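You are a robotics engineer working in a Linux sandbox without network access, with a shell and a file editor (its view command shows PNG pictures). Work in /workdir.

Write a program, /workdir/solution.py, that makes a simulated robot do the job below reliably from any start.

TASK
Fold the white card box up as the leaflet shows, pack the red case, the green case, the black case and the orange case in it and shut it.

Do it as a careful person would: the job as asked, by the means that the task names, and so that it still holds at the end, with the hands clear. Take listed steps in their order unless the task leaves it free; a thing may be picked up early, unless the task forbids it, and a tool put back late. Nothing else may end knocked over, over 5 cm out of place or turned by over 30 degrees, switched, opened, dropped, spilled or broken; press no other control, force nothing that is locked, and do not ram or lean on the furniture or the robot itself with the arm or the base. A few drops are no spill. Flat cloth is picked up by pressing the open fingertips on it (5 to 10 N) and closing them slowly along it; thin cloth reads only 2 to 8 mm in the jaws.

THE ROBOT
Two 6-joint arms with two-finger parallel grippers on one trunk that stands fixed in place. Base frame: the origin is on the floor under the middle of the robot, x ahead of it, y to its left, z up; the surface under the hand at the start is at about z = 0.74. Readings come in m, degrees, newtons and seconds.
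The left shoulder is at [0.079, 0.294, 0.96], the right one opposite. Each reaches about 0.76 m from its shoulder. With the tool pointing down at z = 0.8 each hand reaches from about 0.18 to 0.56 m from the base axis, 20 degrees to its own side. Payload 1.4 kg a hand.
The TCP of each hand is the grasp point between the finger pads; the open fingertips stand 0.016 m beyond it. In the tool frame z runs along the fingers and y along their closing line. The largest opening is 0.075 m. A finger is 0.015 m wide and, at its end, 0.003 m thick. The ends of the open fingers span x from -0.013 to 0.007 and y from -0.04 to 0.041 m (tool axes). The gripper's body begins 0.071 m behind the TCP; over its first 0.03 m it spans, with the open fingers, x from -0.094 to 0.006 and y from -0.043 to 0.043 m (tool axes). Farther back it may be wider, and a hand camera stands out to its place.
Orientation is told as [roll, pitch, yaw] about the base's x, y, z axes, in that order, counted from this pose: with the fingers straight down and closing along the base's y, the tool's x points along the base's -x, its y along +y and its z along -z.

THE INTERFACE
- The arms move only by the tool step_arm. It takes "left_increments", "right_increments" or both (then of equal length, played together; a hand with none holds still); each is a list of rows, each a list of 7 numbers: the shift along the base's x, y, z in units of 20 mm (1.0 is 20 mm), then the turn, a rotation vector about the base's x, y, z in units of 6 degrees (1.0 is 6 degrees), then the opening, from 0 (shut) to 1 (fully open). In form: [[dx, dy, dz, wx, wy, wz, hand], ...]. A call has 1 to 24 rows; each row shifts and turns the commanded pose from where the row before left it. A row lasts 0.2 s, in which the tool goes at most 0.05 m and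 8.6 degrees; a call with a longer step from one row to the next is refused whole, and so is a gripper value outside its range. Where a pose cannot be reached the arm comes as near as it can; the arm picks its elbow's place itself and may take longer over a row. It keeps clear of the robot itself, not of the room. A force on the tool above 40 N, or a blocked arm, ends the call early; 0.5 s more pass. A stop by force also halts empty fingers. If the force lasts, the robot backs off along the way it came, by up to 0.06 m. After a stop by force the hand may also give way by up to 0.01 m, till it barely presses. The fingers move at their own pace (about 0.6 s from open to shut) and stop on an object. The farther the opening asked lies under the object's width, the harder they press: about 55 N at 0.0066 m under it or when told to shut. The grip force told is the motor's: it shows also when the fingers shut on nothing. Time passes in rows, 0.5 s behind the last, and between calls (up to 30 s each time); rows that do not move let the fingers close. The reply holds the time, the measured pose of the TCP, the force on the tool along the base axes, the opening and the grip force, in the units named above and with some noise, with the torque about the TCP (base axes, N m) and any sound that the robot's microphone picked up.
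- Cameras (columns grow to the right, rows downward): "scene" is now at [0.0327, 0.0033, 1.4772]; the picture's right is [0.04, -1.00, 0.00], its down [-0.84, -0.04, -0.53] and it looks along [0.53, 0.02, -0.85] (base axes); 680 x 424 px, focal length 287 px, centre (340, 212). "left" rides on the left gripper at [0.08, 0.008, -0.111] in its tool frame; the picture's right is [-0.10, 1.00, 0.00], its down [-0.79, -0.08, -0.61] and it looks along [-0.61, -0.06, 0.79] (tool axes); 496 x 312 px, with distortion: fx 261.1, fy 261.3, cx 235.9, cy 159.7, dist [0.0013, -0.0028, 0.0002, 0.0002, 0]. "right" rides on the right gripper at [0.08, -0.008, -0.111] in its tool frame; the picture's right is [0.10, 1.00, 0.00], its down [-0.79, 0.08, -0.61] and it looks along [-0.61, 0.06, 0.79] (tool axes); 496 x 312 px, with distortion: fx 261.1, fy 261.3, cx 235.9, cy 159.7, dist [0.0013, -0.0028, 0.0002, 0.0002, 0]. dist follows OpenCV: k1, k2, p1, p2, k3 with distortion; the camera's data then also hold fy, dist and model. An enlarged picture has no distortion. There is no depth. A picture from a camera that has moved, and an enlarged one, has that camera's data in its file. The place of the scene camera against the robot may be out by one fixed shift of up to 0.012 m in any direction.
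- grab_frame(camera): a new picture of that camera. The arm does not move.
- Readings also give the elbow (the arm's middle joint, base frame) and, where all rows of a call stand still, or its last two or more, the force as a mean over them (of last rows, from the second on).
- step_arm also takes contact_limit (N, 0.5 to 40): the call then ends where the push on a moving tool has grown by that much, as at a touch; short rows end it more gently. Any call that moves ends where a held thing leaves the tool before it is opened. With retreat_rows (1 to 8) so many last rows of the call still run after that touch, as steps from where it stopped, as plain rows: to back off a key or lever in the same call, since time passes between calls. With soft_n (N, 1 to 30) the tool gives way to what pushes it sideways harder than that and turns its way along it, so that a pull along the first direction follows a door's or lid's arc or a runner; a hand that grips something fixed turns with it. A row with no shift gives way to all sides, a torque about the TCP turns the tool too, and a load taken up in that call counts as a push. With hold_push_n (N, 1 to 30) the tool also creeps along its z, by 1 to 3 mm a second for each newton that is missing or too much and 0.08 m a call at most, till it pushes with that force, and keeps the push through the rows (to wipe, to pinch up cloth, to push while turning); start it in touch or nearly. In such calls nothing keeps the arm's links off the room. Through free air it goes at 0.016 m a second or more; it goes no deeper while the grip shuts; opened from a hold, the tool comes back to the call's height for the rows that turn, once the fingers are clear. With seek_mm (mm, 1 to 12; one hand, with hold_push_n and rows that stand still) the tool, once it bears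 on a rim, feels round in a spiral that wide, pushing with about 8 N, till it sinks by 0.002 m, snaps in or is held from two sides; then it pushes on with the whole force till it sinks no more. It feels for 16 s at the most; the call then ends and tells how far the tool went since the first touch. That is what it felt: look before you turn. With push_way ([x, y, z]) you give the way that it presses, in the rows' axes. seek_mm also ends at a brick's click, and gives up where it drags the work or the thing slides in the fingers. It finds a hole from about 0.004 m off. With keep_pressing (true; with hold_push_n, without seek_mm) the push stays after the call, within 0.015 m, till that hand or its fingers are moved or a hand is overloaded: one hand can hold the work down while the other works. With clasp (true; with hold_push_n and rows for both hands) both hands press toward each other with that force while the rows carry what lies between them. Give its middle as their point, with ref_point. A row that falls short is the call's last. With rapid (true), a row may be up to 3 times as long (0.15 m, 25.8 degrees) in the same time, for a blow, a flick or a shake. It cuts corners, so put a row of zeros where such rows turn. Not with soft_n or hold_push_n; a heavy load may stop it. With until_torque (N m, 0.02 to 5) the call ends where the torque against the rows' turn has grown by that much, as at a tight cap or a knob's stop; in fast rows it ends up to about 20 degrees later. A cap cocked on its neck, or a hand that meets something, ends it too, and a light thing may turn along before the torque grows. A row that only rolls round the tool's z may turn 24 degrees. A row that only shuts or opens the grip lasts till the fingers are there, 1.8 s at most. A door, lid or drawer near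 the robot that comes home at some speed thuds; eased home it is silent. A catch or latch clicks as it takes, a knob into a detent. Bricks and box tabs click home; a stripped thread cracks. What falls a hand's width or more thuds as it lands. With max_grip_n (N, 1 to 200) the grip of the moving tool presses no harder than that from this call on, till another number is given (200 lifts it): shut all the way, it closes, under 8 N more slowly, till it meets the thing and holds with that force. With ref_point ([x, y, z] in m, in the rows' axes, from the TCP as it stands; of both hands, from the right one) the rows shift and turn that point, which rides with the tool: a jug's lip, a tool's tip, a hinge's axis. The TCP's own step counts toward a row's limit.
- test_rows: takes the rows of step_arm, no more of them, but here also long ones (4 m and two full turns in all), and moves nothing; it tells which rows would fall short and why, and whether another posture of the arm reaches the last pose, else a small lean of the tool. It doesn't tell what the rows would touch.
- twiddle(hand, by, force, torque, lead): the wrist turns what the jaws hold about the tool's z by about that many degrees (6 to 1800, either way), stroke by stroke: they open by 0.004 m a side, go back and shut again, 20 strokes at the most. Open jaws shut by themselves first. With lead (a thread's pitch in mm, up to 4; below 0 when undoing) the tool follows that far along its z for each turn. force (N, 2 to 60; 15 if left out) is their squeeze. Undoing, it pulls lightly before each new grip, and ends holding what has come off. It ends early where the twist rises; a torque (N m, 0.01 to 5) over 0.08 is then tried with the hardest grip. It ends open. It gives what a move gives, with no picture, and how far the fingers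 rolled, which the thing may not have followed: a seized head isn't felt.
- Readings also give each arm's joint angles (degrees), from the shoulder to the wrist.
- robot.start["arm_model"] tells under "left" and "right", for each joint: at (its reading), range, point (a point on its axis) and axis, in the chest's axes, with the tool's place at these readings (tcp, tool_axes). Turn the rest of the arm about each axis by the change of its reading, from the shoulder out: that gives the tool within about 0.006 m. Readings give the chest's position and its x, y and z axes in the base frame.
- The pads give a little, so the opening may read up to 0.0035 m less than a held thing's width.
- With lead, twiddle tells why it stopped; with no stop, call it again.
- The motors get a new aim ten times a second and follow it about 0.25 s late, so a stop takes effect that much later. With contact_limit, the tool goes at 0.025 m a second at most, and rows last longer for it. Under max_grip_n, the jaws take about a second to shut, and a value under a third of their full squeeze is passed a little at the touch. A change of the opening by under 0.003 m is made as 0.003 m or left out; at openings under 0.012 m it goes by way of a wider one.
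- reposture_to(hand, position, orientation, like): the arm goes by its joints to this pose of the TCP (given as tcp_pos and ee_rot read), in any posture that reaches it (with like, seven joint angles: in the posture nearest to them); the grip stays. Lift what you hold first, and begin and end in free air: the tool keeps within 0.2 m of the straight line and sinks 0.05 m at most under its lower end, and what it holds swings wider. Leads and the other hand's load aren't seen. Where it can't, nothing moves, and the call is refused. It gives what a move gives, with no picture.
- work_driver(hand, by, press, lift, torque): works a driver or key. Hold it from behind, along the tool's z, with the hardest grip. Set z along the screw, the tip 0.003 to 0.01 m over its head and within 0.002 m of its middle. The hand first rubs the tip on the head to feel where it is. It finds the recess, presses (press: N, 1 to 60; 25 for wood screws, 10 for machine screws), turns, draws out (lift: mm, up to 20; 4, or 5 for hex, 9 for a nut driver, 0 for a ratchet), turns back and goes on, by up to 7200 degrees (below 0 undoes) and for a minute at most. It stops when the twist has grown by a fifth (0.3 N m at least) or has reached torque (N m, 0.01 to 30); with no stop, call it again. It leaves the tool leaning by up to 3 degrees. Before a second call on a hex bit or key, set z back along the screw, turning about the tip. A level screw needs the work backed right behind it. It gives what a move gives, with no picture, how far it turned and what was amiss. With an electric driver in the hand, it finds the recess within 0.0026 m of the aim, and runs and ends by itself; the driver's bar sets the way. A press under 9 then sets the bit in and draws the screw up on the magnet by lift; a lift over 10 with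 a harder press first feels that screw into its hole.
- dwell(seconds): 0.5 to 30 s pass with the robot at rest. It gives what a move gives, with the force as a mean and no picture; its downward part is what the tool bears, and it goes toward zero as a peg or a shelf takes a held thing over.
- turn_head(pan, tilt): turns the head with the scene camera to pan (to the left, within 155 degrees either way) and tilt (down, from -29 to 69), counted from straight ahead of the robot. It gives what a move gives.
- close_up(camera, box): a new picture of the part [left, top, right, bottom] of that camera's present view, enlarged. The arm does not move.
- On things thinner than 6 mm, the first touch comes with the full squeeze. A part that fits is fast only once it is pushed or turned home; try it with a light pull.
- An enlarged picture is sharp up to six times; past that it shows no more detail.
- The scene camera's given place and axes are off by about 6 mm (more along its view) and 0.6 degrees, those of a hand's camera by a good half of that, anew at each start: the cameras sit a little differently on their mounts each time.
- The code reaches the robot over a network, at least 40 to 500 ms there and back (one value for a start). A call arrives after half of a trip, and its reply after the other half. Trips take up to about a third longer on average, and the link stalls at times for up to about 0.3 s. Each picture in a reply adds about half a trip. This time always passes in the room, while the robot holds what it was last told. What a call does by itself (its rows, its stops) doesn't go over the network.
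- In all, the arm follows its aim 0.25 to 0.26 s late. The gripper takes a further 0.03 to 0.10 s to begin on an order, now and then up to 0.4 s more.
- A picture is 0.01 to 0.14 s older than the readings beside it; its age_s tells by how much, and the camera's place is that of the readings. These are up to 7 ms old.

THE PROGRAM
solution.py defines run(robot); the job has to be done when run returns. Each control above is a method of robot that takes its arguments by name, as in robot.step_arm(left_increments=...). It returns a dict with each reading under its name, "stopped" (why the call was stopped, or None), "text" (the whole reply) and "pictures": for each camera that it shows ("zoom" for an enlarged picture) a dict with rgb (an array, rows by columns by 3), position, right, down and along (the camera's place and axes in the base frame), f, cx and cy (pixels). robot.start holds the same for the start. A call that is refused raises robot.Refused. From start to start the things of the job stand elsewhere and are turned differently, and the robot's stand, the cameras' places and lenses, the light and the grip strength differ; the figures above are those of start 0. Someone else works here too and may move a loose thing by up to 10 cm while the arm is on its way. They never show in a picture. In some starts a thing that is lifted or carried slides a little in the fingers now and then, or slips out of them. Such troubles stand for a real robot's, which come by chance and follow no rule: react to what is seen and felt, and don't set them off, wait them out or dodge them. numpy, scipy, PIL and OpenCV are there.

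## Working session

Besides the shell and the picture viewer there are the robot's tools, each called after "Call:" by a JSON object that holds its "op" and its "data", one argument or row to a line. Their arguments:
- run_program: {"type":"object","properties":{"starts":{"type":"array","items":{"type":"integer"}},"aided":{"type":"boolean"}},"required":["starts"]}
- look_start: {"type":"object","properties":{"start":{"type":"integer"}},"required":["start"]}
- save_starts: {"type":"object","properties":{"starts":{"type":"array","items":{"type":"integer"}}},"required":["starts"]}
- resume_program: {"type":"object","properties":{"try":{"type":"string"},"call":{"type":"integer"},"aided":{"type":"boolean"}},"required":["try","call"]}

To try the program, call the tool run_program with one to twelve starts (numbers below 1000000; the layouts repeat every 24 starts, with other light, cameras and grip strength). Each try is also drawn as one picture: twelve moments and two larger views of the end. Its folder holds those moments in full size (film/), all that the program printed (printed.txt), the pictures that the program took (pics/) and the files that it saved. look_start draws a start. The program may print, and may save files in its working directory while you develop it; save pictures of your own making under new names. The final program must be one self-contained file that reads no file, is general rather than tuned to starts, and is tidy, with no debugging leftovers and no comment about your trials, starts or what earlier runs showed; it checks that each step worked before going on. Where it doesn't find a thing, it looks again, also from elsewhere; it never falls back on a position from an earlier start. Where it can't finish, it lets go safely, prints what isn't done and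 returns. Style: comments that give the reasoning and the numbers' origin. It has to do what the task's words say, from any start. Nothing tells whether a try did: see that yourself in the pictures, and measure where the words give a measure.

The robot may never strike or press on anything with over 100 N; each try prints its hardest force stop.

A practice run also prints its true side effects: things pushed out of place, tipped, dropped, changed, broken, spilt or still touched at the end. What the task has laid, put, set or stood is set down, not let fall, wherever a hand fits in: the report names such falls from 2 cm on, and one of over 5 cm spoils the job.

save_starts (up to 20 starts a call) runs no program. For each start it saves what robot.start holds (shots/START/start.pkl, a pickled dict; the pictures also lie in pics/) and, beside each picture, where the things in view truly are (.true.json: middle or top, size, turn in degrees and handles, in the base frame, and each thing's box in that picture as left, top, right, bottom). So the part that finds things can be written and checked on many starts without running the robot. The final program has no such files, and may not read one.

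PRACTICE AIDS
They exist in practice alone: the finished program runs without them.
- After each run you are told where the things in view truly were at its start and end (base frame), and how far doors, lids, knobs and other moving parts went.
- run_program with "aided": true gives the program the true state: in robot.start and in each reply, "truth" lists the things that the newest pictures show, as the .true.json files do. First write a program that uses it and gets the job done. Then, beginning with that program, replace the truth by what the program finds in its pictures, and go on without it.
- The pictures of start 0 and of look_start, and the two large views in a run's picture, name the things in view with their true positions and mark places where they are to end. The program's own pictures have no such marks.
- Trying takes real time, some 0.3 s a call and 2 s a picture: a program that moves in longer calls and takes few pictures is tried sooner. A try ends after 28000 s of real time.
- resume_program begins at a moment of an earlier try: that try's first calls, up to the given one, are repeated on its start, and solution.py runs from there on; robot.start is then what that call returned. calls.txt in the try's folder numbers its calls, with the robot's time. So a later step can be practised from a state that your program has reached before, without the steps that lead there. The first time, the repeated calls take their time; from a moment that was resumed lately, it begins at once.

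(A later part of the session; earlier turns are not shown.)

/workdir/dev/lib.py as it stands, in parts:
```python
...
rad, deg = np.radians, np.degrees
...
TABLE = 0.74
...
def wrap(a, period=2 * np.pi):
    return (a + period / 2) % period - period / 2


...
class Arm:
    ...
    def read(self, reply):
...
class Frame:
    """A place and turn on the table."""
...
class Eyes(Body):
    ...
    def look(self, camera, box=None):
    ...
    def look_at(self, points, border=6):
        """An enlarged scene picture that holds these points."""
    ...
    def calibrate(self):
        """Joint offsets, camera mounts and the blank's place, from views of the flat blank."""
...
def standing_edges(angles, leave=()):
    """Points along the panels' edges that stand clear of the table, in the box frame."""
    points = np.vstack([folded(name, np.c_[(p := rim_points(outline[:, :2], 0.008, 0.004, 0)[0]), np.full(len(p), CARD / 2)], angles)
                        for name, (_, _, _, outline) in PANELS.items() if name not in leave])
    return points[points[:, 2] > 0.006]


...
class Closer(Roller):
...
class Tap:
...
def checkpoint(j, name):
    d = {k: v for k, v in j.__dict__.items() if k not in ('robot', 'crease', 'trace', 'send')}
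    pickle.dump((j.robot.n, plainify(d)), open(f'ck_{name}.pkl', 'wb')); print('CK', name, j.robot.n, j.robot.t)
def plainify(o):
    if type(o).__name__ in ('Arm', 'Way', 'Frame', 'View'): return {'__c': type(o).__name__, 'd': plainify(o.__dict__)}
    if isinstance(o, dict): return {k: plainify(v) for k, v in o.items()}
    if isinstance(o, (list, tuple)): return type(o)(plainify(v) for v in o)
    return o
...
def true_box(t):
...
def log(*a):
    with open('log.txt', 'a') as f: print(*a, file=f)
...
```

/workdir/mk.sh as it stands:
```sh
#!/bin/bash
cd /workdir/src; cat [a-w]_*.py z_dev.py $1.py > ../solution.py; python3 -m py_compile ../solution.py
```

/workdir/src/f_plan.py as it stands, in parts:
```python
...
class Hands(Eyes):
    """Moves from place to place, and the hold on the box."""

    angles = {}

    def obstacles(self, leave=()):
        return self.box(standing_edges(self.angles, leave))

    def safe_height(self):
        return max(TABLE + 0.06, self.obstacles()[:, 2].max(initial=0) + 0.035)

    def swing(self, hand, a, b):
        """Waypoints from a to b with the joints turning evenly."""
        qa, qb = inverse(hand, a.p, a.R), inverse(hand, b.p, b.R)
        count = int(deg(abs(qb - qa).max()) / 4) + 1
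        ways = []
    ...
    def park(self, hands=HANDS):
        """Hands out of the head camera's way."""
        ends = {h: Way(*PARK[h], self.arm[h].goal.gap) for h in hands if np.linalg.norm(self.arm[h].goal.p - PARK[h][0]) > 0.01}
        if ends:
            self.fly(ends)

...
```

```bash
cd /workdir; python3 - <<'EOF'
s=open('src/f_plan.py').read()
s=s.replace("""    angles = {}

    def obstacles(self, leave=()):
        return self.box(standing_edges(self.angles, leave))
""","""    angles, box = {}, Frame(0, 0, 0)

    def obstacles(self, leave=()):
        return self.box(standing_edges(self.angles, leave))
""")
open('src/f_plan.py','w').write(s)
EOF
cat > src/x1.py <<'EOF'
def keep(j, v, tag):
    Image.fromarray(v.rgb).save(tag + '.png')
    pickle.dump(plainify(dict(view=v, box=j.box, angles=j.angles, truth=j.robot.truth, arm=j.arm)), open(tag + '.pkl', 'wb'))
def run(robot):
    import io, contextlib
    j = Closer(Tap(robot))
    out = io.StringIO()
    with contextlib.redirect_stdout(out):
        j.park()
        j.calibrate()
    log(out.getvalue())
    checkpoint(j, 'cal')
    keep(j, j.look('scene'), 'full'); t = j.robot.truth
    b = true_box(t)[0]
    print('err', np.array([(j.box.x - b.x) * 1000, (j.box.y - b.y) * 1000, deg(wrap(j.box.yaw - b.yaw))]), len(j.raw[0]), list(j.raw[1]))
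    keep(j, j.look_at([[.2, .45, TABLE], [.2, -.4, TABLE], [.78, .45, TABLE], [.78, -.4, TABLE]], 0), 'area')
    for o in t:
        if o['name'].endswith(' case'):
            keep(j, j.look_at(np.array(o['centre']) + [[.05, .05, 0], [-.05, -.05, 0]], 0), o['name'][:-5])
EOF
./mk.sh x1
```

```text
(no output)
```

Call:
{"op": "run_program", "data": {
  "starts": [0,1,2,3,4,5,6,7,9,10,13,14],
  "aided": true
}}

```text
start 0: the program ran to its end; ended at 50 s after 44 calls; force stops 0; side effects: none; picture: runs/084_start0/film.png
truly, at the start (base frame, m): white card box middle [0.471, 0.06, 0.741], turned 78.0 degrees; red case middle [0.391, 0.29, 0.749], turned 112.0 degrees; white card box inside top [0.469, 0.061, 0.743], turned 78.0 degrees; green case middle [0.471, 0.317, 0.749], turned -115.0 degrees; black case middle [0.466, -0.195, 0.749], turned -148.0 degrees; orange case middle [0.369, -0.135, 0.749], turned -36.0 degrees; white card box right lid wing middle [0.33, 0.189, 0.741], turned to 0.0 degrees (shut 90.0, open 0.0); pressure plate middle [0.325, -0.45, 0.744], turned -90.0 degrees; thumb nut middle [0.34, -0.565, 0.747], turned -90.0 degrees; white card box right back ear middle [0.411, 0.183, 0.741], turned to 0.0 degrees (shut 90.0, open 0.0); mould clamp middle [0.46, -0.45, 0.776], turned -90.0 degrees; white card box lid middle [0.313, 0.093, 0.741], turned to -0.0 degrees (shut 90.0, open 0.0); pink mould half middle [0.43, -0.595, 0.748], turned -90.0 degrees; stout brass core middle [0.34, -0.34, 0.751], turned -90.0 degrees; thumb nut middle [0.34, -0.63, 0.747], turned -90.0 degrees; white card box back wall middle [0.389, 0.077, 0.741], turned to -0.0 degrees (shut 90.0, open 0.0)
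truly, at the end (base frame, m): white card box middle [0.471, 0.06, 0.741], turned 78.0 degrees; red case middle [0.391, 0.29, 0.749], turned 112.0 degrees; white card box inside top [0.469, 0.061, 0.743], turned 78.0 degrees; green case middle [0.471, 0.317, 0.749], turned -115.0 degrees; black case middle [0.466, -0.195, 0.749], turned -148.0 degrees; orange case middle [0.369, -0.135, 0.749], turned -36.0 degrees; pressure plate middle [0.325, -0.45, 0.744], turned -90.0 degrees; stout brass core middle [0.34, -0.34, 0.751], turned -90.0 degrees; slim brass core middle [0.34, -0.28, 0.751], turned -90.0 degrees; thumb nut middle [0.34, -0.565, 0.747], turned -90.0 degrees; yellow mould half middle [0.43, -0.31, 0.748], turned -90.0 degrees; mould clamp middle [0.46, -0.45, 0.776], turned -90.0 degrees; white card box right lid wing middle [0.33, 0.189, 0.741], turned to 0.0 degrees (shut 90.0, open 0.0); thumb nut middle [0.34, -0.63, 0.747], turned -90.0 degrees; pink mould half middle [0.43, -0.595, 0.748], turned -90.0 degrees; brass sprue bush middle [0.52, -0.31, 0.762], turned -90.0 degrees
truly, parts that move: white card box right lid wing turns from 90 (shut) to 0 (open) degrees: 0 at the start, 0 to 0 on the way, 0 at the end; white card box right back ear turns from 90 (shut) to 0 (open) degrees: 0 at the start, 0 to 0 on the way, 0 at the end; white card box lid turns from 90 (shut) to 0 (open) degrees: -0 at the start, -0 to -0 on the way, -0 at the end; white card box back wall turns from 90 (shut) to 0 (open) degrees: -0 at the start, -0 to -0 on the way, -0 at the end; white card box right side turns from 90 (shut) to 0 (open) degrees: 0 at the start, 0 to 0 on the way, 0 at the end; white card box left back ear turns from 90 (shut) to 0 (open) degrees: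 0 at the start, 0 to 0 on the way, 0 at the end; white card box lid flap turns from 90 (shut) to 0 (open) degrees: 0 at the start, 0 to 0 on the way, 0 at the end; white card box left lid wing turns from 90 (shut) to 0 (open) degrees: 0 at the start, 0 to 0 on the way, 0 at the end
CK cal 38 46.6
err [-8.91 24.4   3.76] 13 ['left', 'right']

start 1: the program ran to its end; ended at 72 s after 44 calls; force stops 0; side effects: none; picture: runs/084_start1/film.png
truly, at the start (base frame, m): white card box middle [0.43, 0.041, 0.741], turned -80.0 degrees; red case middle [0.338, 0.214, 0.749], turned 14.0 degrees; white card box inside top [0.432, 0.041, 0.743], turned -80.0 degrees; green case middle [0.409, 0.305, 0.749], turned -96.0 degrees; black case middle [0.335, -0.193, 0.749], turned -61.0 degrees; orange case middle [0.5, -0.164, 0.749], turned 130.0 degrees; white card box left front ear middle [0.327, 0.132, 0.741], turned to -0.0 degrees (shut 90.0, open 0.0); white card box left side middle [0.411, 0.147, 0.741], turned to 0.0 degrees (shut 90.0, open 0.0); white card box left back ear middle [0.492, 0.162, 0.741], turned to 0.0 degrees (shut 90.0, open 0.0); white card box front wall middle [0.348, 0.026, 0.741], turned to -0.0 degrees (shut 90.0, open 0.0); white card box wall top middle [0.324, 0.021, 0.741], turned to -0.0 degrees (shut 90.0, open 0.0); white card box inner wall middle [0.3, 0.017, 0.741], turned to 0.0 degrees (shut 90.0, open 0.0); white card box right front ear middle [0.366, -0.081, 0.741], turned to -0.0 degrees (shut 90.0, open 0.0); white card box back wall middle [0.512, 0.056, 0.741], turned to -0.0 degrees (shut 90.0, open 0.0); white card box left lid wing middle [0.574, 0.167, 0.741], turned to 0.0 degrees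 (shut 90.0, open 0.0); white card box right side middle [0.45, -0.066, 0.741], turned to 0.0 degrees (shut 90.0, open 0.0)
truly, at the end (base frame, m): white card box middle [0.43, 0.041, 0.741], turned -80.0 degrees; red case middle [0.338, 0.214, 0.749], turned 14.0 degrees; white card box inside top [0.432, 0.041, 0.743], turned -80.0 degrees; green case middle [0.409, 0.305, 0.749], turned -96.0 degrees; black case middle [0.335, -0.193, 0.749], turned -61.0 degrees; orange case middle [0.5, -0.164, 0.749], turned 130.0 degrees; pressure plate middle [0.375, -0.45, 0.744], turned -90.0 degrees; stout brass core middle [0.39, -0.34, 0.751], turned -90.0 degrees; slim brass core middle [0.39, -0.28, 0.751], turned -90.0 degrees; thumb nut middle [0.39, -0.565, 0.747], turned -90.0 degrees; yellow mould half middle [0.48, -0.31, 0.748], turned -90.0 degrees; mould clamp middle [0.51, -0.45, 0.776], turned -90.0 degrees; thumb nut middle [0.39, -0.63, 0.747], turned -90.0 degrees; white card box left front ear middle [0.327, 0.132, 0.741], turned to -0.0 degrees (shut 90.0, open 0.0); white card box left side middle [0.411, 0.147, 0.741], turned to 0.0 degrees (shut 90.0, open 0.0); pink mould half middle [0.48, -0.595, 0.748], turned -90.0 degrees
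truly, parts that move: white card box left front ear turns from 90 (shut) to 0 (open) degrees: -0 at the start, -0 to -0 on the way, -0 at the end; white card box left side turns from 90 (shut) to 0 (open) degrees: 0 at the start, 0 to 0 on the way, 0 at the end; white card box left back ear turns from 90 (shut) to 0 (open) degrees: 0 at the start, 0 to 0 on the way, 0 at the end; white card box front wall turns from 90 (shut) to 0 (open) degrees: -0 at the start, -0 to -0 on the way, -0 at the end; white card box wall top turns from 90 (shut) to 0 (open) degrees: -0 at the start, -0 to -0 on the way, -0 at the end; white card box inner wall turns from 90 (shut) to 0 (open) degrees: 0 at the start, 0 to 0 on the way, 0 at the end; white card box right front ear turns from 90 (shut) to 0 (open) degrees: -0 at the start, -0 to -0 on the way, -0 at the end; white card box back wall turns from 90 (shut) to 0 (open) degrees: -0 at the start, -0 to -0 on the way, -0 at the end
CK cal 38 65.6
err [-8.93  2.22  1.67] 13 ['left', 'right']

start 2: the program ran to its end; ended at 50 s after 44 calls; force stops 0; side effects: none; picture: runs/084_start2/film.png
truly, at the start (base frame, m): white card box middle [0.483, -0.074, 0.741], turned 39.0 degrees; red case middle [0.587, 0.096, 0.749], turned -85.0 degrees; white card box inside top [0.482, -0.073, 0.743], turned 39.0 degrees; green case middle [0.735, 0.075, 0.749], turned 168.0 degrees; black case middle [0.44, -0.269, 0.749], turned 146.0 degrees; orange case middle [0.333, -0.302, 0.749], turned -1.0 degrees; white card box left front ear middle [0.453, -0.208, 0.741], turned to -0.0 degrees (shut 90.0, open 0.0); slim brass core middle [0.39, -0.38, 0.751], turned -90.0 degrees; white card box left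 side middle [0.399, -0.142, 0.741], turned to 0.0 degrees (shut 90.0, open 0.0); stout brass core middle [0.39, -0.44, 0.751], turned -90.0 degrees; yellow mould half middle [0.48, -0.41, 0.748], turned -90.0 degrees; white card box left back ear middle [0.347, -0.077, 0.741], turned to 0.0 degrees (shut 90.0, open 0.0); white card box front wall middle [0.535, -0.139, 0.741], turned to -0.0 degrees (shut 90.0, open 0.0); white card box wall top middle [0.551, -0.158, 0.741], turned to -0.0 degrees (shut 90.0, open 0.0); white card box inner wall middle [0.566, -0.177, 0.741], turned to 0.0 degrees (shut 90.0, open 0.0); bush block middle [0.57, -0.41, 0.75], turned -90.0 degrees
truly, at the end (base frame, m): white card box middle [0.483, -0.074, 0.741], turned 39.0 degrees; red case middle [0.587, 0.096, 0.749], turned -85.0 degrees; white card box inside top [0.482, -0.073, 0.743], turned 39.0 degrees; green case middle [0.735, 0.075, 0.749], turned 168.0 degrees; black case middle [0.44, -0.269, 0.749], turned 146.0 degrees; orange case middle [0.333, -0.302, 0.749], turned -1.0 degrees; slim brass core middle [0.39, -0.38, 0.751], turned -90.0 degrees; stout brass core middle [0.39, -0.44, 0.751], turned -90.0 degrees; pressure plate middle [0.375, -0.55, 0.744], turned -90.0 degrees; yellow mould half middle [0.48, -0.41, 0.748], turned -90.0 degrees; white card box left front ear middle [0.453, -0.208, 0.741], turned to -0.0 degrees (shut 90.0, open 0.0); mould clamp middle [0.51, -0.55, 0.776], turned -90.0 degrees; brass sprue bush middle [0.57, -0.41, 0.762], turned -90.0 degrees; white card box left side middle [0.399, -0.142, 0.741], turned to 0.0 degrees (shut 90.0, open 0.0); thumb nut middle [0.39, -0.665, 0.747], turned -90.0 degrees; bush block middle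 [0.57, -0.41, 0.75], turned -90.0 degrees
truly, parts that move: white card box left front ear turns from 90 (shut) to 0 (open) degrees: -0 at the start, -0 to -0 on the way, -0 at the end; white card box left side turns from 90 (shut) to 0 (open) degrees: 0 at the start, 0 to 0 on the way, 0 at the end; white card box left back ear turns from 90 (shut) to 0 (open) degrees: 0 at the start, 0 to 0 on the way, 0 at the end; white card box front wall turns from 90 (shut) to 0 (open) degrees: -0 at the start, -0 to -0 on the way, -0 at the end; white card box wall top turns from 90 (shut) to 0 (open) degrees: -0 at the start, -0 to -0 on the way, -0 at the end; white card box inner wall turns from 90 (shut) to 0 (open) degrees: 0 at the start, 0 to 0 on the way, 0 at the end; white card box lid flap turns from 90 (shut) to 0 (open) degrees: 0 at the start, 0 to 0 on the way, 0 at the end; white card box back wall turns from 90 (shut) to 0 (open) degrees: -0 at the start, -0 to -0 on the way, -0 at the end
CK cal 38 46.1
err [-9.29  1.41  0.21] 14 ['left', 'right']

start 3: the program ran to its end; ended at 63 s after 44 calls; force stops 0; side effects: none; picture: runs/084_start3/film.png
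truly, at the start (base frame, m): white card box middle [0.461, -0.013, 0.741], turned -110.0 degrees; red case middle [0.374, 0.185, 0.749], turned 82.0 degrees; white card box inside top [0.463, -0.014, 0.743], turned -110.0 degrees; green case middle [0.584, 0.141, 0.749], turned 146.0 degrees; black case middle [0.373, -0.266, 0.749], turned -115.0 degrees; orange case middle [0.32, -0.186, 0.749], turned 106.0 degrees; white card box inner wall middle [0.336, 0.032, 0.741], turned to 0.0 degrees (shut 90.0, open 0.0); white card box wall top middle [0.359, 0.024, 0.741], turned to -0.0 degrees (shut 90.0, open 0.0); white card box front wall middle [0.383, 0.015, 0.741], turned to -0.0 degrees (shut 90.0, open 0.0); white card box left front ear middle [0.417, 0.117, 0.741], turned to -0.0 degrees (shut 90.0, open 0.0); white card box right front ear middle [0.344, -0.086, 0.741], turned to -0.0 degrees (shut 90.0, open 0.0); white card box left side middle [0.498, 0.089, 0.741], turned to 0.0 degrees (shut 90.0, open 0.0); white card box right side middle [0.424, -0.115, 0.741], turned to 0.0 degrees (shut 90.0, open 0.0); white card box right back ear middle [0.502, -0.143, 0.741], turned to 0.0 degrees (shut 90.0, open 0.0); white card box back wall middle [0.539, -0.041, 0.741], turned to -0.0 degrees (shut 90.0, open 0.0); white card box left back ear middle [0.575, 0.06, 0.741], turned to 0.0 degrees (shut 90.0, open 0.0)
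truly, at the end (base frame, m): white card box middle [0.461, -0.013, 0.741], turned -110.0 degrees; red case middle [0.374, 0.185, 0.749], turned 82.0 degrees; white card box inside top [0.463, -0.014, 0.743], turned -110.0 degrees; green case middle [0.584, 0.141, 0.749], turned 146.0 degrees; black case middle [0.373, -0.266, 0.749], turned -115.0 degrees; orange case middle [0.32, -0.186, 0.749], turned 106.0 degrees; slim brass core middle [0.34, -0.38, 0.751], turned -90.0 degrees; stout brass core middle [0.34, -0.44, 0.751], turned -90.0 degrees; yellow mould half middle [0.43, -0.41, 0.748], turned -90.0 degrees; pressure plate middle [0.325, -0.55, 0.744], turned -90.0 degrees; brass sprue bush middle [0.52, -0.41, 0.762], turned -90.0 degrees; mould clamp middle [0.46, -0.55, 0.776], turned -90.0 degrees; bush block middle [0.52, -0.41, 0.75], turned -90.0 degrees; thumb nut middle [0.34, -0.665, 0.747], turned -90.0 degrees; white card box left front ear middle [0.417, 0.117, 0.741], turned to -0.0 degrees (shut 90.0, open 0.0); white card box right front ear middle [0.344, -0.086, 0.741], turned to -0.0 degrees (shut 90.0, open 0.0)
truly, parts that move: white card box inner wall turns from 90 (shut) to 0 (open) degrees: 0 at the start, 0 to 0 on the way, 0 at the end; white card box wall top turns from 90 (shut) to 0 (open) degrees: -0 at the start, -0 to -0 on the way, -0 at the end; white card box front wall turns from 90 (shut) to 0 (open) degrees: -0 at the start, -0 to -0 on the way, -0 at the end; white card box left front ear turns from 90 (shut) to 0 (open) degrees: -0 at the start, -0 to -0 on the way, -0 at the end; white card box right front ear turns from 90 (shut) to 0 (open) degrees: -0 at the start, -0 to -0 on the way, -0 at the end; white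 card box left side turns from 90 (shut) to 0 (open) degrees: 0 at the start, 0 to 0 on the way, 0 at the end; white card box right side turns from 90 (shut) to 0 (open) degrees: 0 at the start, 0 to 0 on the way, 0 at the end; white card box right back ear turns from 90 (shut) to 0 (open) degrees: 0 at the start, 0 to 0 on the way, 0 at the end
CK cal 38 57.7
err [-10.67  -1.44  -0.14] 14 ['left', 'right']

start 4: the program ran to its end; ended at 59 s after 42 calls; force stops 0; side effects: none; picture: runs/084_start4/film.png
truly, at the start (base frame, m): white card box middle [0.44, -0.077, 0.741], turned -63.0 degrees; red case middle [0.349, 0.073, 0.749], turned -159.0 degrees; white card box inside top [0.442, -0.077, 0.743], turned -63.0 degrees; green case middle [0.417, 0.125, 0.749], turned 104.0 degrees; black case middle [0.444, -0.27, 0.749], turned 17.0 degrees; orange case middle [0.523, -0.335, 0.749], turned -118.0 degrees; white card box left side middle [0.391, 0.019, 0.741], turned to 0.0 degrees (shut 90.0, open 0.0); white card box left front ear middle [0.315, -0.02, 0.741], turned to -0.0 degrees (shut 90.0, open 0.0); white card box right front ear middle [0.414, -0.212, 0.741], turned to -0.0 degrees (shut 90.0, open 0.0); white card box left back ear middle [0.465, 0.056, 0.741], turned to 0.0 degrees (shut 90.0, open 0.0); white card box inner wall middle [0.322, -0.138, 0.741], turned to 0.0 degrees (shut 90.0, open 0.0); white card box wall top middle [0.344, -0.126, 0.741], turned to -0.0 degrees (shut 90.0, open 0.0); white card box front wall middle [0.366, -0.115, 0.741], turned to -0.0 degrees (shut 90.0, open 0.0); white card box right side middle [0.49, -0.174, 0.741], turned to 0.0 degrees (shut 90.0, open 0.0);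 slim brass core middle [0.39, -0.38, 0.751], turned -90.0 degrees; white card box left lid wing middle [0.542, 0.084, 0.741], turned to 0.0 degrees (shut 90.0, open 0.0)
truly, at the end (base frame, m): white card box middle [0.44, -0.077, 0.741], turned -63.0 degrees; red case middle [0.349, 0.073, 0.749], turned -159.0 degrees; white card box inside top [0.442, -0.077, 0.743], turned -63.0 degrees; green case middle [0.417, 0.125, 0.749], turned 104.0 degrees; black case middle [0.444, -0.27, 0.749], turned 17.0 degrees; orange case middle [0.523, -0.335, 0.749], turned -118.0 degrees; slim brass core middle [0.39, -0.38, 0.751], turned -90.0 degrees; stout brass core middle [0.39, -0.44, 0.751], turned -90.0 degrees; pressure plate middle [0.375, -0.55, 0.744], turned -90.0 degrees; yellow mould half middle [0.48, -0.41, 0.748], turned -90.0 degrees; white card box right front ear middle [0.414, -0.212, 0.741], turned to -0.0 degrees (shut 90.0, open 0.0); white card box inner wall middle [0.322, -0.138, 0.741], turned to 0.0 degrees (shut 90.0, open 0.0); mould clamp middle [0.51, -0.55, 0.776], turned -90.0 degrees; white card box wall top middle [0.344, -0.126, 0.741], turned to -0.0 degrees (shut 90.0, open 0.0); brass sprue bush middle [0.57, -0.41, 0.762], turned -90.0 degrees; thumb nut middle [0.39, -0.665, 0.747], turned -90.0 degrees
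truly, parts that move: white card box left side turns from 90 (shut) to 0 (open) degrees: 0 at the start, 0 to 0 on the way, 0 at the end; white card box left front ear turns from 90 (shut) to 0 (open) degrees: -0 at the start, -0 to -0 on the way, -0 at the end; white card box right front ear turns from 90 (shut) to 0 (open) degrees: -0 at the start, -0 to -0 on the way, -0 at the end; white card box left back ear turns from 90 (shut) to 0 (open) degrees: 0 at the start, 0 to 0 on the way, 0 at the end; white card box inner wall turns from 90 (shut) to 0 (open) degrees: 0 at the start, 0 to 0 on the way, 0 at the end; white card box wall top turns from 90 (shut) to 0 (open) degrees: -0 at the start, -0 to -0 on the way, -0 at the end; white card box front wall turns from 90 (shut) to 0 (open) degrees: -0 at the start, -0 to -0 on the way, -0 at the end; white card box right side turns from 90 (shut) to 0 (open) degrees: 0 at the start, 0 to 0 on the way, 0 at the end
CK cal 36 54.5
err [-9.97  6.37  1.09] 13 ['left', 'right']

start 5: the program ran to its end; ended at 53 s after 44 calls; force stops 0; side effects: none; picture: runs/084_start5/film.png
truly, at the start (base frame, m): white card box middle [0.405, 0.007, 0.741], turned -101.0 degrees; red case middle [0.381, 0.198, 0.749], turned -165.0 degrees; white card box inside top [0.407, 0.006, 0.743], turned -101.0 degrees; green case middle [0.512, 0.246, 0.749], turned -146.0 degrees; black case middle [0.454, -0.258, 0.749], turned -124.0 degrees; orange case middle [0.418, -0.162, 0.749], turned 21.0 degrees; white card box left front ear middle [0.341, 0.128, 0.741], turned to -0.0 degrees (shut 90.0, open 0.0); white card box right side middle [0.385, -0.1, 0.741], turned to 0.0 degrees (shut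 90.0, open 0.0); white card box left side middle [0.425, 0.113, 0.741], turned to 0.0 degrees (shut 90.0, open 0.0); white card box right front ear middle [0.302, -0.084, 0.741], turned to -0.0 degrees (shut 90.0, open 0.0); white card box right back ear middle [0.467, -0.115, 0.741], turned to 0.0 degrees (shut 90.0, open 0.0); slim brass core middle [0.34, -0.33, 0.751], turned -90.0 degrees; white card box front wall middle [0.323, 0.022, 0.741], turned to -0.0 degrees (shut 90.0, open 0.0); white card box wall top middle [0.299, 0.026, 0.741], turned to -0.0 degrees (shut 90.0, open 0.0); white card box inner wall middle [0.275, 0.031, 0.741], turned to 0.0 degrees (shut 90.0, open 0.0); white card box left back ear middle [0.506, 0.098, 0.741], turned to 0.0 degrees (shut 90.0, open 0.0)
truly, at the end (base frame, m): white card box middle [0.405, 0.007, 0.741], turned -101.0 degrees; red case middle [0.381, 0.198, 0.749], turned -165.0 degrees; white card box inside top [0.407, 0.006, 0.743], turned -101.0 degrees; green case middle [0.512, 0.246, 0.749], turned -146.0 degrees; black case middle [0.454, -0.258, 0.749], turned -124.0 degrees; orange case middle [0.418, -0.162, 0.749], turned 21.0 degrees; stout brass core middle [0.34, -0.39, 0.751], turned -90.0 degrees; slim brass core middle [0.34, -0.33, 0.751], turned -90.0 degrees; pressure plate middle [0.325, -0.5, 0.744], turned -90.0 degrees; yellow mould half middle [0.43, -0.36, 0.748], turned -90.0 degrees; mould clamp middle [0.46, -0.5, 0.776], turned -90.0 degrees; thumb nut middle [0.34, -0.615, 0.747], turned -90.0 degrees; brass sprue bush middle [0.52, -0.36, 0.762], turned -90.0 degrees; bush block middle [0.52, -0.36, 0.75], turned -90.0 degrees; thumb nut middle [0.34, -0.68, 0.747], turned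 -90.0 degrees; white card box left front ear middle [0.341, 0.128, 0.741], turned to -0.0 degrees (shut 90.0, open 0.0)
truly, parts that move: white card box left front ear turns from 90 (shut) to 0 (open) degrees: -0 at the start, -0 to -0 on the way, -0 at the end; white card box right side turns from 90 (shut) to 0 (open) degrees: 0 at the start, 0 to 0 on the way, 0 at the end; white card box left side turns from 90 (shut) to 0 (open) degrees: 0 at the start, 0 to 0 on the way, 0 at the end; white card box right front ear turns from 90 (shut) to 0 (open) degrees: -0 at the start, -0 to -0 on the way, -0 at the end; white card box right back ear turns from 90 (shut) to 0 (open) degrees: 0 at the start, 0 to 0 on the way, 0 at the end; white card box front wall turns from 90 (shut) to 0 (open) degrees: -0 at the start, -0 to -0 on the way, -0 at the end; white card box wall top turns from 90 (shut) to 0 (open) degrees: -0 at the start, -0 to -0 on the way, -0 at the end; white card box inner wall turns from 90 (shut) to 0 (open) degrees: 0 at the start, 0 to 0 on the way, 0 at the end
CK cal 38 49.2
err [ 4.59 -0.29  0.49] 14 ['left', 'right']

start 6: the program ran to its end; ended at 58 s after 44 calls; force stops 0; side effects: none; picture: runs/084_start6/film.png
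truly, at the start (base frame, m): white card box middle [0.385, 0.009, 0.741], turned -116.0 degrees; red case middle [0.24, 0.2, 0.749], turned -63.0 degrees; white card box inside top [0.387, 0.009, 0.743], turned -116.0 degrees; green case middle [0.502, 0.263, 0.749], turned 145.0 degrees; black case middle [0.341, -0.274, 0.749], turned 121.0 degrees; orange case middle [0.313, -0.19, 0.749], turned 151.0 degrees; white card box right back ear middle [0.413, -0.123, 0.741], turned to 0.0 degrees (shut 90.0, open 0.0); white card box right side middle [0.339, -0.088, 0.741], turned to 0.0 degrees (shut 90.0, open 0.0); white card box left front ear middle [0.355, 0.144, 0.741], turned to -0.0 degrees (shut 90.0, open 0.0); white card box right lid wing middle [0.491, -0.149, 0.741], turned to 0.0 degrees (shut 90.0, open 0.0); white card box wall top middle [0.288, 0.056, 0.741], turned to -0.0 degrees (shut 90.0, open 0.0); white card box inner wall middle [0.266, 0.067, 0.741], turned to 0.0 degrees (shut 90.0, open 0.0); white card box front wall middle [0.31, 0.045, 0.741], turned to -0.0 degrees (shut 90.0, open 0.0); white card box right front ear middle [0.262, -0.051, 0.741], turned to -0.0 degrees (shut 90.0, open 0.0); slim brass core middle [0.29, -0.33, 0.751], turned -90.0 degrees; white card box left side middle [0.432, 0.107, 0.741], turned to 0.0 degrees (shut 90.0, open 0.0)
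truly, at the end (base frame, m): white card box middle [0.385, 0.009, 0.741], turned -116.0 degrees; red case middle [0.24, 0.2, 0.749], turned -63.0 degrees; white card box inside top [0.387, 0.009, 0.743], turned -116.0 degrees; green case middle [0.502, 0.263, 0.749], turned 145.0 degrees; black case middle [0.341, -0.274, 0.749], turned 121.0 degrees; orange case middle [0.313, -0.19, 0.749], turned 151.0 degrees; stout brass core middle [0.29, -0.39, 0.751], turned -90.0 degrees; slim brass core middle [0.29, -0.33, 0.751], turned -90.0 degrees; pressure plate middle [0.275, -0.5, 0.744], turned -90.0 degrees; yellow mould half middle [0.38, -0.36, 0.748], turned -90.0 degrees; mould clamp middle [0.41, -0.5, 0.776], turned -90.0 degrees; brass sprue bush middle [0.47, -0.36, 0.762], turned -90.0 degrees; bush block middle [0.47, -0.36, 0.75], turned -90.0 degrees; thumb nut middle [0.29, -0.615, 0.747], turned -90.0 degrees; pink mould half middle [0.38, -0.645, 0.748], turned -90.0 degrees; white card box left front ear middle [0.355, 0.144, 0.741], turned to -0.0 degrees (shut 90.0, open 0.0)
truly, parts that move: white card box right back ear turns from 90 (shut) to 0 (open) degrees: 0 at the start, 0 to 0 on the way, 0 at the end; white card box right side turns from 90 (shut) to 0 (open) degrees: 0 at the start, 0 to 0 on the way, 0 at the end; white card box left front ear turns from 90 (shut) to 0 (open) degrees: -0 at the start, -0 to -0 on the way, -0 at the end; white card box right lid wing turns from 90 (shut) to 0 (open) degrees: 0 at the start, 0 to 0 on the way, 0 at the end; white card box wall top turns from 90 (shut) to 0 (open) degrees: -0 at the start, -0 to -0 on the way, -0 at the end; white card box inner wall turns from 90 (shut) to 0 (open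) degrees: 0 at the start, 0 to 0 on the way, 0 at the end; white card box front wall turns from 90 (shut) to 0 (open) degrees: -0 at the start, -0 to -0 on the way, -0 at the end; white card box right front ear turns from 90 (shut) to 0 (open) degrees: -0 at the start, -0 to -0 on the way, -0 at the end
CK cal 38 53.4
err [-4.69 -5.99 -0.77] 14 ['left', 'right']

start 7: the program ran to its end; ended at 71 s after 44 calls; force stops 0; side effects: none; picture: runs/084_start7/film.png
truly, at the start (base frame, m): white card box middle [0.456, -0.019, 0.741], turned -58.0 degrees; red case middle [0.42, 0.233, 0.749], turned -92.0 degrees; white card box inside top [0.458, -0.019, 0.743], turned -58.0 degrees; green case middle [0.505, 0.239, 0.749], turned 131.0 degrees; black case middle [0.48, -0.301, 0.749], turned -161.0 degrees; orange case middle [0.283, -0.281, 0.749], turned 86.0 degrees; white card box right front ear middle [0.44, -0.156, 0.741], turned to -0.0 degrees (shut 90.0, open 0.0); white card box left front ear middle [0.327, 0.028, 0.741], turned to -0.0 degrees (shut 90.0, open 0.0); white card box left side middle [0.399, 0.073, 0.741], turned to 0.0 degrees (shut 90.0, open 0.0); white card box inner wall middle [0.343, -0.089, 0.741], turned to 0.0 degrees (shut 90.0, open 0.0); white card box wall top middle [0.364, -0.076, 0.741], turned to -0.0 degrees (shut 90.0, open 0.0); white card box front wall middle [0.385, -0.063, 0.741], turned to -0.0 degrees (shut 90.0, open 0.0); white card box left back ear middle [0.47, 0.116, 0.741], turned to 0.0 degrees (shut 90.0, open 0.0); white card box right side middle [0.513, -0.112, 0.741], turned to 0.0 degrees (shut 90.0, open 0.0); slim brass core middle [0.34, -0.38, 0.751], turned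 -90.0 degrees; white card box back wall middle [0.527, 0.024, 0.741], turned to -0.0 degrees (shut 90.0, open 0.0)
truly, at the end (base frame, m): white card box middle [0.456, -0.019, 0.741], turned -58.0 degrees; red case middle [0.42, 0.233, 0.749], turned -92.0 degrees; white card box inside top [0.458, -0.019, 0.743], turned -58.0 degrees; green case middle [0.505, 0.239, 0.749], turned 131.0 degrees; black case middle [0.48, -0.301, 0.749], turned -161.0 degrees; orange case middle [0.283, -0.281, 0.749], turned 86.0 degrees; slim brass core middle [0.34, -0.38, 0.751], turned -90.0 degrees; stout brass core middle [0.34, -0.44, 0.751], turned -90.0 degrees; yellow mould half middle [0.43, -0.41, 0.748], turned -90.0 degrees; pressure plate middle [0.325, -0.55, 0.744], turned -90.0 degrees; brass sprue bush middle [0.52, -0.41, 0.762], turned -90.0 degrees; mould clamp middle [0.46, -0.55, 0.776], turned -90.0 degrees; bush block middle [0.52, -0.41, 0.75], turned -90.0 degrees; thumb nut middle [0.34, -0.665, 0.747], turned -90.0 degrees; white card box right front ear middle [0.44, -0.156, 0.741], turned to -0.0 degrees (shut 90.0, open 0.0); white card box inner wall middle [0.343, -0.089, 0.741], turned to 0.0 degrees (shut 90.0, open 0.0)
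truly, parts that move: white card box right front ear turns from 90 (shut) to 0 (open) degrees: -0 at the start, -0 to -0 on the way, -0 at the end; white card box left front ear turns from 90 (shut) to 0 (open) degrees: -0 at the start, -0 to -0 on the way, -0 at the end; white card box left side turns from 90 (shut) to 0 (open) degrees: 0 at the start, 0 to 0 on the way, 0 at the end; white card box inner wall turns from 90 (shut) to 0 (open) degrees: 0 at the start, 0 to 0 on the way, 0 at the end; white card box wall top turns from 90 (shut) to 0 (open) degrees: -0 at the start, -0 to -0 on the way, -0 at the end; white card box front wall turns from 90 (shut) to 0 (open) degrees: -0 at the start, -0 to -0 on the way, -0 at the end; white card box left back ear turns from 90 (shut) to 0 (open) degrees: 0 at the start, 0 to 0 on the way, 0 at the end; white card box right side turns from 90 (shut) to 0 (open) degrees: 0 at the start, 0 to 0 on the way, 0 at the end
CK cal 38 64.5
err [-7.3   3.66  0.74] 14 ['left', 'right']

start 9: the program ran to its end; ended at 49 s after 41 calls; force stops 0; side effects: none; picture: runs/084_start9/film.png
truly, at the start (base frame, m): white card box middle [0.511, 0.047, 0.741], turned -67.0 degrees; red case middle [0.41, 0.266, 0.749], turned 153.0 degrees; white card box inside top [0.512, 0.048, 0.743], turned -67.0 degrees; green case middle [0.547, 0.305, 0.749], turned 119.0 degrees; black case middle [0.414, -0.133, 0.749], turned -78.0 degrees; orange case middle [0.642, -0.159, 0.749], turned -65.0 degrees; white card box inner wall middle [0.389, -0.005, 0.741], turned to 0.0 degrees (shut 90.0, open 0.0); white card box wall top middle [0.411, 0.004, 0.741], turned to -0.0 degrees (shut 90.0, open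 0.0); white card box right front ear middle [0.475, -0.086, 0.741], turned to -0.0 degrees (shut 90.0, open 0.0); white card box front wall middle [0.434, 0.014, 0.741], turned to -0.0 degrees (shut 90.0, open 0.0); slim brass core middle [0.44, -0.28, 0.751], turned -90.0 degrees; white card box left front ear middle [0.39, 0.112, 0.741], turned to -0.0 degrees (shut 90.0, open 0.0); stout brass core middle [0.44, -0.34, 0.751], turned -90.0 degrees; white card box right side middle [0.553, -0.052, 0.741], turned to 0.0 degrees (shut 90.0, open 0.0); yellow mould half middle [0.53, -0.31, 0.748], turned -90.0 degrees; white card box left side middle [0.468, 0.146, 0.741], turned to 0.0 degrees (shut 90.0, open 0.0)
truly, at the end (base frame, m): white card box middle [0.511, 0.047, 0.741], turned -67.0 degrees; red case middle [0.41, 0.266, 0.749], turned 153.0 degrees; white card box inside top [0.512, 0.048, 0.743], turned -67.0 degrees; green case middle [0.547, 0.305, 0.749], turned 119.0 degrees; black case middle [0.414, -0.133, 0.749], turned -78.0 degrees; orange case middle [0.642, -0.159, 0.749], turned -65.0 degrees; pressure plate middle [0.425, -0.45, 0.744], turned -90.0 degrees; stout brass core middle [0.44, -0.34, 0.751], turned -90.0 degrees; slim brass core middle [0.44, -0.28, 0.751], turned -90.0 degrees; thumb nut middle [0.44, -0.565, 0.747], turned -90.0 degrees; yellow mould half middle [0.53, -0.31, 0.748], turned -90.0 degrees; thumb nut middle [0.44, -0.63, 0.747], turned -90.0 degrees; mould clamp middle [0.56, -0.45, 0.776], turned -90.0 degrees; white card box left front ear middle [0.39, 0.112, 0.741], turned to -0.0 degrees (shut 90.0, open 0.0); white card box left side middle [0.468, 0.146, 0.741], turned to 0.0 degrees (shut 90.0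, open 0.0); brass sprue bush middle [0.62, -0.31, 0.762], turned -90.0 degrees
truly, parts that move: white card box inner wall turns from 90 (shut) to 0 (open) degrees: 0 at the start, 0 to 0 on the way, 0 at the end; white card box wall top turns from 90 (shut) to 0 (open) degrees: -0 at the start, -0 to -0 on the way, -0 at the end; white card box right front ear turns from 90 (shut) to 0 (open) degrees: -0 at the start, -0 to -0 on the way, -0 at the end; white card box front wall turns from 90 (shut) to 0 (open) degrees: -0 at the start, -0 to -0 on the way, -0 at the end; white card box left front ear turns from 90 (shut) to 0 (open) degrees: -0 at the start, -0 to -0 on the way, -0 at the end; white card box right side turns from 90 (shut) to 0 (open) degrees: 0 at the start, 0 to 0 on the way, 0 at the end; white card box left side turns from 90 (shut) to 0 (open) degrees: 0 at the start, 0 to 0 on the way, 0 at the end; white card box left back ear turns from 90 (shut) to 0 (open) degrees: 0 at the start, 0 to 0 on the way, 0 at the end
CK cal 35 45.9
err [-6.04 -2.7  -0.68] 12 ['left', 'right']

start 10: the program ran to its end; ended at 51 s after 41 calls; force stops 0; side effects: none; picture: runs/084_start10/film.png
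truly, at the start (base frame, m): white card box middle [0.478, 0.107, 0.741], turned -90.0 degrees; red case middle [0.612, 0.307, 0.749], turned -174.0 degrees; white card box inside top [0.48, 0.107, 0.743], turned -90.0 degrees; green case middle [0.484, 0.32, 0.749], turned 71.0 degrees; black case middle [0.453, -0.168, 0.749], turned -104.0 degrees; orange case middle [0.638, -0.156, 0.749], turned -28.0 degrees; white card box right front ear middle [0.393, -0.001, 0.741], turned to -0.0 degrees (shut 90.0, open 0.0); white card box inner wall middle [0.346, 0.107, 0.741], turned to 0.0 degrees (shut 90.0, open 0.0); white card box wall top middle [0.37, 0.107, 0.741], turned to -0.0 degrees (shut 90.0, open 0.0); white card box front wall middle [0.395, 0.107, 0.741], turned to -0.0 degrees (shut 90.0, open 0.0); white card box right side middle [0.479, -0.001, 0.741], turned to 0.0 degrees (shut 90.0, open 0.0); white card box left front ear middle [0.393, 0.215, 0.741], turned to -0.0 degrees (shut 90.0, open 0.0); slim brass core middle [0.44, -0.28, 0.751], turned -90.0 degrees; white card box right back ear middle [0.561, -0.001, 0.741], turned to 0.0 degrees (shut 90.0, open 0.0); white card box back wall middle [0.562, 0.107, 0.741], turned to -0.0 degrees (shut 90.0, open 0.0); white card box left side middle [0.478, 0.215, 0.741], turned to 0.0 degrees (shut 90.0, open 0.0)
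truly, at the end (base frame, m): white card box middle [0.478, 0.107, 0.741], turned -90.0 degrees; red case middle [0.612, 0.307, 0.749], turned -174.0 degrees; white card box inside top [0.48, 0.107, 0.743], turned -90.0 degrees; green case middle [0.484, 0.32, 0.749], turned 71.0 degrees; black case middle [0.453, -0.168, 0.749], turned -104.0 degrees; orange case middle [0.638, -0.156, 0.749], turned -28.0 degrees; pressure plate middle [0.425, -0.45, 0.744], turned -90.0 degrees; stout brass core middle [0.44, -0.34, 0.751], turned -90.0 degrees; slim brass core middle [0.44, -0.28, 0.751], turned -90.0 degrees; white card box left front ear middle [0.393, 0.215, 0.741], turned to -0.0 degrees (shut 90.0, open 0.0); thumb nut middle [0.44, -0.565, 0.747], turned -90.0 degrees; yellow mould half middle [0.53, -0.31, 0.748], turned -90.0 degrees; white card box left side middle [0.478, 0.215, 0.741], turned to 0.0 degrees (shut 90.0, open 0.0); thumb nut middle [0.44, -0.63, 0.747], turned -90.0 degrees; mould clamp middle [0.56, -0.45, 0.776], turned -90.0 degrees; white card box inner wall middle [0.346, 0.107, 0.741], turned to 0.0 degrees (shut 90.0, open 0.0)
truly, parts that move: white card box right front ear turns from 90 (shut) to 0 (open) degrees: -0 at the start, -0 to -0 on the way, -0 at the end; white card box inner wall turns from 90 (shut) to 0 (open) degrees: 0 at the start, 0 to 0 on the way, 0 at the end; white card box wall top turns from 90 (shut) to 0 (open) degrees: -0 at the start, -0 to -0 on the way, -0 at the end; white card box front wall turns from 90 (shut) to 0 (open) degrees: -0 at the start, -0 to -0 on the way, -0 at the end; white card box right side turns from 90 (shut) to 0 (open) degrees: 0 at the start, 0 to 0 on the way, 0 at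 the end; white card box left front ear turns from 90 (shut) to 0 (open) degrees: -0 at the start, -0 to -0 on the way, -0 at the end; white card box right back ear turns from 90 (shut) to 0 (open) degrees: 0 at the start, 0 to 0 on the way, 0 at the end; white card box back wall turns from 90 (shut) to 0 (open) degrees: -0 at the start, -0 to -0 on the way, -0 at the end
CK cal 35 47.7
err [-2.95 -2.13 -0.21] 12 ['left', 'right']

start 13: the program crashed; ended at 34 s after 27 calls; force stops 0; side effects: none; picture: runs/084_start13/film.png
truly, at the start (base frame, m): white card box middle [0.343, -0.139, 0.741], turned -124.0 degrees; red case middle [0.527, 0.135, 0.749], turned 175.0 degrees; white card box inside top [0.345, -0.14, 0.743], turned -124.0 degrees; green case middle [0.552, -0.001, 0.749], turned 69.0 degrees; black case middle [0.275, -0.356, 0.749], turned 38.0 degrees; orange case middle [0.372, -0.361, 0.749], turned 104.0 degrees; white card box right side middle [0.283, -0.229, 0.741], turned to 0.0 degrees (shut 90.0, open 0.0); white card box right back ear middle [0.351, -0.275, 0.741], turned to 0.0 degrees (shut 90.0, open 0.0); white card box right front ear middle [0.212, -0.181, 0.741], turned to -0.0 degrees (shut 90.0, open 0.0); slim brass core middle [0.29, -0.43, 0.751], turned -90.0 degrees; white card box right lid wing middle [0.424, -0.312, 0.741], turned to 0.0 degrees (shut 90.0, open 0.0); white card box back wall middle [0.412, -0.186, 0.741], turned to -0.0 degrees (shut 90.0, open 0.0); white card box front wall middle [0.274, -0.092, 0.741], turned to -0.0 degrees (shut 90.0, open 0.0); stout brass core middle [0.29, -0.49, 0.751], turned -90.0 degrees; white card box wall top middle [0.254, -0.079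, 0.741], turned to -0.0 degrees (shut 90.0, open 0.0); yellow mould half middle [0.38, -0.46, 0.748], turned -90.0 degrees
truly, at the end (base frame, m): white card box middle [0.343, -0.139, 0.741], turned -124.0 degrees; red case middle [0.527, 0.135, 0.749], turned 175.0 degrees; white card box inside top [0.345, -0.14, 0.743], turned -124.0 degrees; green case middle [0.552, -0.001, 0.749], turned 69.0 degrees; black case middle [0.275, -0.356, 0.749], turned 38.0 degrees; orange case middle [0.372, -0.361, 0.749], turned 104.0 degrees; white card box right front ear middle [0.212, -0.181, 0.741], turned to -0.0 degrees (shut 90.0, open 0.0); white card box right side middle [0.283, -0.229, 0.741], turned to 0.0 degrees (shut 90.0, open 0.0); white card box front wall middle [0.274, -0.092, 0.741], turned to -0.0 degrees (shut 90.0, open 0.0); white card box wall top middle [0.254, -0.079, 0.741], turned to -0.0 degrees (shut 90.0, open 0.0); white card box inner wall middle [0.234, -0.065, 0.741], turned to 0.0 degrees (shut 90.0, open 0.0); white card box right back ear middle [0.351, -0.275, 0.741], turned to 0.0 degrees (shut 90.0, open 0.0); white card box back wall middle [0.412, -0.186, 0.741], turned to -0.0 degrees (shut 90.0, open 0.0); slim brass core middle [0.29, -0.43, 0.751], turned -90.0 degrees; white card box right lid wing middle [0.424, -0.312, 0.741], turned to 0.0 degrees (shut 90.0, open 0.0); white card box left front ear middle [0.333, -0.002, 0.741], turned to -0.0 degrees (shut 90.0, open 0.0)
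truly, parts that move: white card box right side turns from 90 (shut) to 0 (open) degrees: 0 at the start, 0 to 0 on the way, 0 at the end; white card box right back ear turns from 90 (shut) to 0 (open) degrees: 0 at the start, 0 to 0 on the way, 0 at the end; white card box right front ear turns from 90 (shut) to 0 (open) degrees: -0 at the start, -0 to -0 on the way, -0 at the end; white card box right lid wing turns from 90 (shut) to 0 (open) degrees: 0 at the start, 0 to 0 on the way, 0 at the end; white card box back wall turns from 90 (shut) to 0 (open) degrees: -0 at the start, -0 to -0 on the way, -0 at the end; white card box front wall turns from 90 (shut) to 0 (open) degrees: -0 at the start, -0 to -0 on the way, -0 at the end; white card box wall top turns from 90 (shut) to 0 (open) degrees: -0 at the start, -0 to -0 on the way, -0 at the end; white card box inner wall turns from 90 (shut) to 0 (open) degrees: 0 at the start, 0 to 0 on the way, 0 at the end
Traceback (most recent call last):
  File "solution.py", line 1585, in run
    j.calibrate()
    ~~~~~~~~~~~^^
  File "solution.py", line 598, in calibrate
    self.travel({h: Way(p, R, GAP)})
    ~~~~~~~~~~~^^^^^^^^^^^^^^^^^^^^^
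  File "solution.py", line 305, in travel
    self.move(paths, step=0.03, spin=6.0, **options)
    ~~~~~~~~~^^^^^^^^^^^^^^^^^^^^^^^^^^^^^^^^^^^^^^^
  File "solution.py", line 295, in move
    done = self.send({h: [self.arm[h].row(g) for g in goals[h]] for h in paths}, **options)
  File "solution.py", line 269, in send
    raise Trouble(f"a move was cut short: {stop}")
<run_path>.Trouble: a move was cut short: right hand out of reach, approached as far as the arm can: row 4 (row 4: the arm would meet the robot's body; short by 0.019 m and 6.0 degrees)

start 14: the program crashed; ended at 14 s after 12 calls; force stops 0; side effects: none; picture: runs/084_start14/film.png
truly, at the start (base frame, m): white card box middle [0.404, 0.157, 0.741], turned 114.0 degrees; red case middle [0.339, 0.374, 0.749], turned 70.0 degrees; white card box inside top [0.403, 0.156, 0.743], turned 114.0 degrees; green case middle [0.487, 0.369, 0.749], turned 7.0 degrees; black case middle [0.381, -0.07, 0.749], turned -28.0 degrees; orange case middle [0.301, -0.119, 0.749], turned -68.0 degrees; white card box left lid wing middle [0.295, 0.0, 0.741], turned to 0.0 degrees (shut 90.0, open 0.0); white card box left back ear middle [0.374, 0.024, 0.741], turned to 0.0 degrees (shut 90.0, open 0.0); white card box lid middle [0.257, 0.09, 0.741], turned to -0.0 degrees (shut 90.0, open 0.0); white card box lid flap middle [0.19, 0.06, 0.741], turned to 0.0 degrees (shut 90.0, open 0.0); white card box right back ear middle [0.285, 0.221, 0.741], turned to 0.0 degrees (shut 90.0, open 0.0); white card box right side middle [0.36, 0.255, 0.741], turned to 0.0 degrees (shut 90.0, open 0.0); white card box back wall middle [0.329, 0.122, 0.741], turned to -0.0 degrees (shut 90.0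, open 0.0); white card box right lid wing middle [0.215, 0.178, 0.741], turned to 0.0 degrees (shut 90.0, open 0.0); white card box left side middle [0.449, 0.058, 0.741], turned to 0.0 degrees (shut 90.0, open 0.0); white card box right front ear middle [0.438, 0.29, 0.741], turned to -0.0 degrees (shut 90.0, open 0.0)
truly, at the end (base frame, m): white card box middle [0.404, 0.157, 0.741], turned 114.0 degrees; red case middle [0.339, 0.374, 0.749], turned 70.0 degrees; white card box inside top [0.403, 0.156, 0.743], turned 114.0 degrees; black case middle [0.381, -0.07, 0.749], turned -28.0 degrees; orange case middle [0.301, -0.119, 0.749], turned -68.0 degrees; white card box right lid wing middle [0.215, 0.178, 0.741], turned to 0.0 degrees (shut 90.0, open 0.0); white card box right back ear middle [0.285, 0.221, 0.741], turned to 0.0 degrees (shut 90.0, open 0.0); white card box lid middle [0.257, 0.09, 0.741], turned to -0.0 degrees (shut 90.0, open 0.0); stout brass core middle [0.29, -0.34, 0.751], turned -90.0 degrees; white card box back wall middle [0.329, 0.122, 0.741], turned to -0.0 degrees (shut 90.0, open 0.0); pressure plate middle [0.275, -0.45, 0.744], turned -90.0 degrees; white card box right side middle [0.36, 0.255, 0.741], turned to 0.0 degrees (shut 90.0, open 0.0); white card box lid flap middle [0.19, 0.06, 0.741], turned to 0.0 degrees (shut 90.0, open 0.0); slim brass core middle [0.29, -0.28, 0.751], turned -90.0 degrees; yellow mould half middle [0.38, -0.31, 0.748], turned -90.0 degrees; mould clamp middle [0.41, -0.45, 0.776], turned -90.0 degrees
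truly, parts that move: white card box left lid wing turns from 90 (shut) to 0 (open) degrees: 0 at the start, 0 to 0 on the way, 0 at the end; white card box left back ear turns from 90 (shut) to 0 (open) degrees: 0 at the start, 0 to 0 on the way, 0 at the end; white card box lid turns from 90 (shut) to 0 (open) degrees: -0 at the start, -0 to -0 on the way, -0 at the end; white card box lid flap turns from 90 (shut) to 0 (open) degrees: 0 at the start, 0 to 0 on the way, 0 at the end; white card box right back ear turns from 90 (shut) to 0 (open) degrees: 0 at the start, 0 to 0 on the way, 0 at the end; white card box right side turns from 90 (shut) to 0 (open) degrees: 0 at the start, 0 to 0 on the way, 0 at the end; white card box back wall turns from 90 (shut) to 0 (open) degrees: -0 at the start, -0 to -0 on the way, -0 at the end; white card box right lid wing turns from 90 (shut) to 0 (open) degrees: 0 at the start, 0 to 0 on the way, 0 at the end
Traceback (most recent call last):
  File "solution.py", line 1585, in run
    j.calibrate()
    ~~~~~~~~~~~^^
  File "solution.py", line 598, in calibrate
    self.travel({h: Way(p, R, GAP)})
    ~~~~~~~~~~~^^^^^^^^^^^^^^^^^^^^^
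  File "solution.py", line 305, in travel
    self.move(paths, step=0.03, spin=6.0, **options)
    ~~~~~~~~~^^^^^^^^^^^^^^^^^^^^^^^^^^^^^^^^^^^^^^^
  File "solution.py", line 295, in move
    done = self.send({h: [self.arm[h].row(g) for g in goals[h]] for h in paths}, **options)
  File "solution.py", line 269, in send
    raise Trouble(f"a move was cut short: {stop}")
<run_path>.Trouble: a move was cut short: left hand out of reach, approached as far as the arm can: row 4 (row 4: the arm would meet the robot's body; short by 0.004 m and 1.0 degrees)
```

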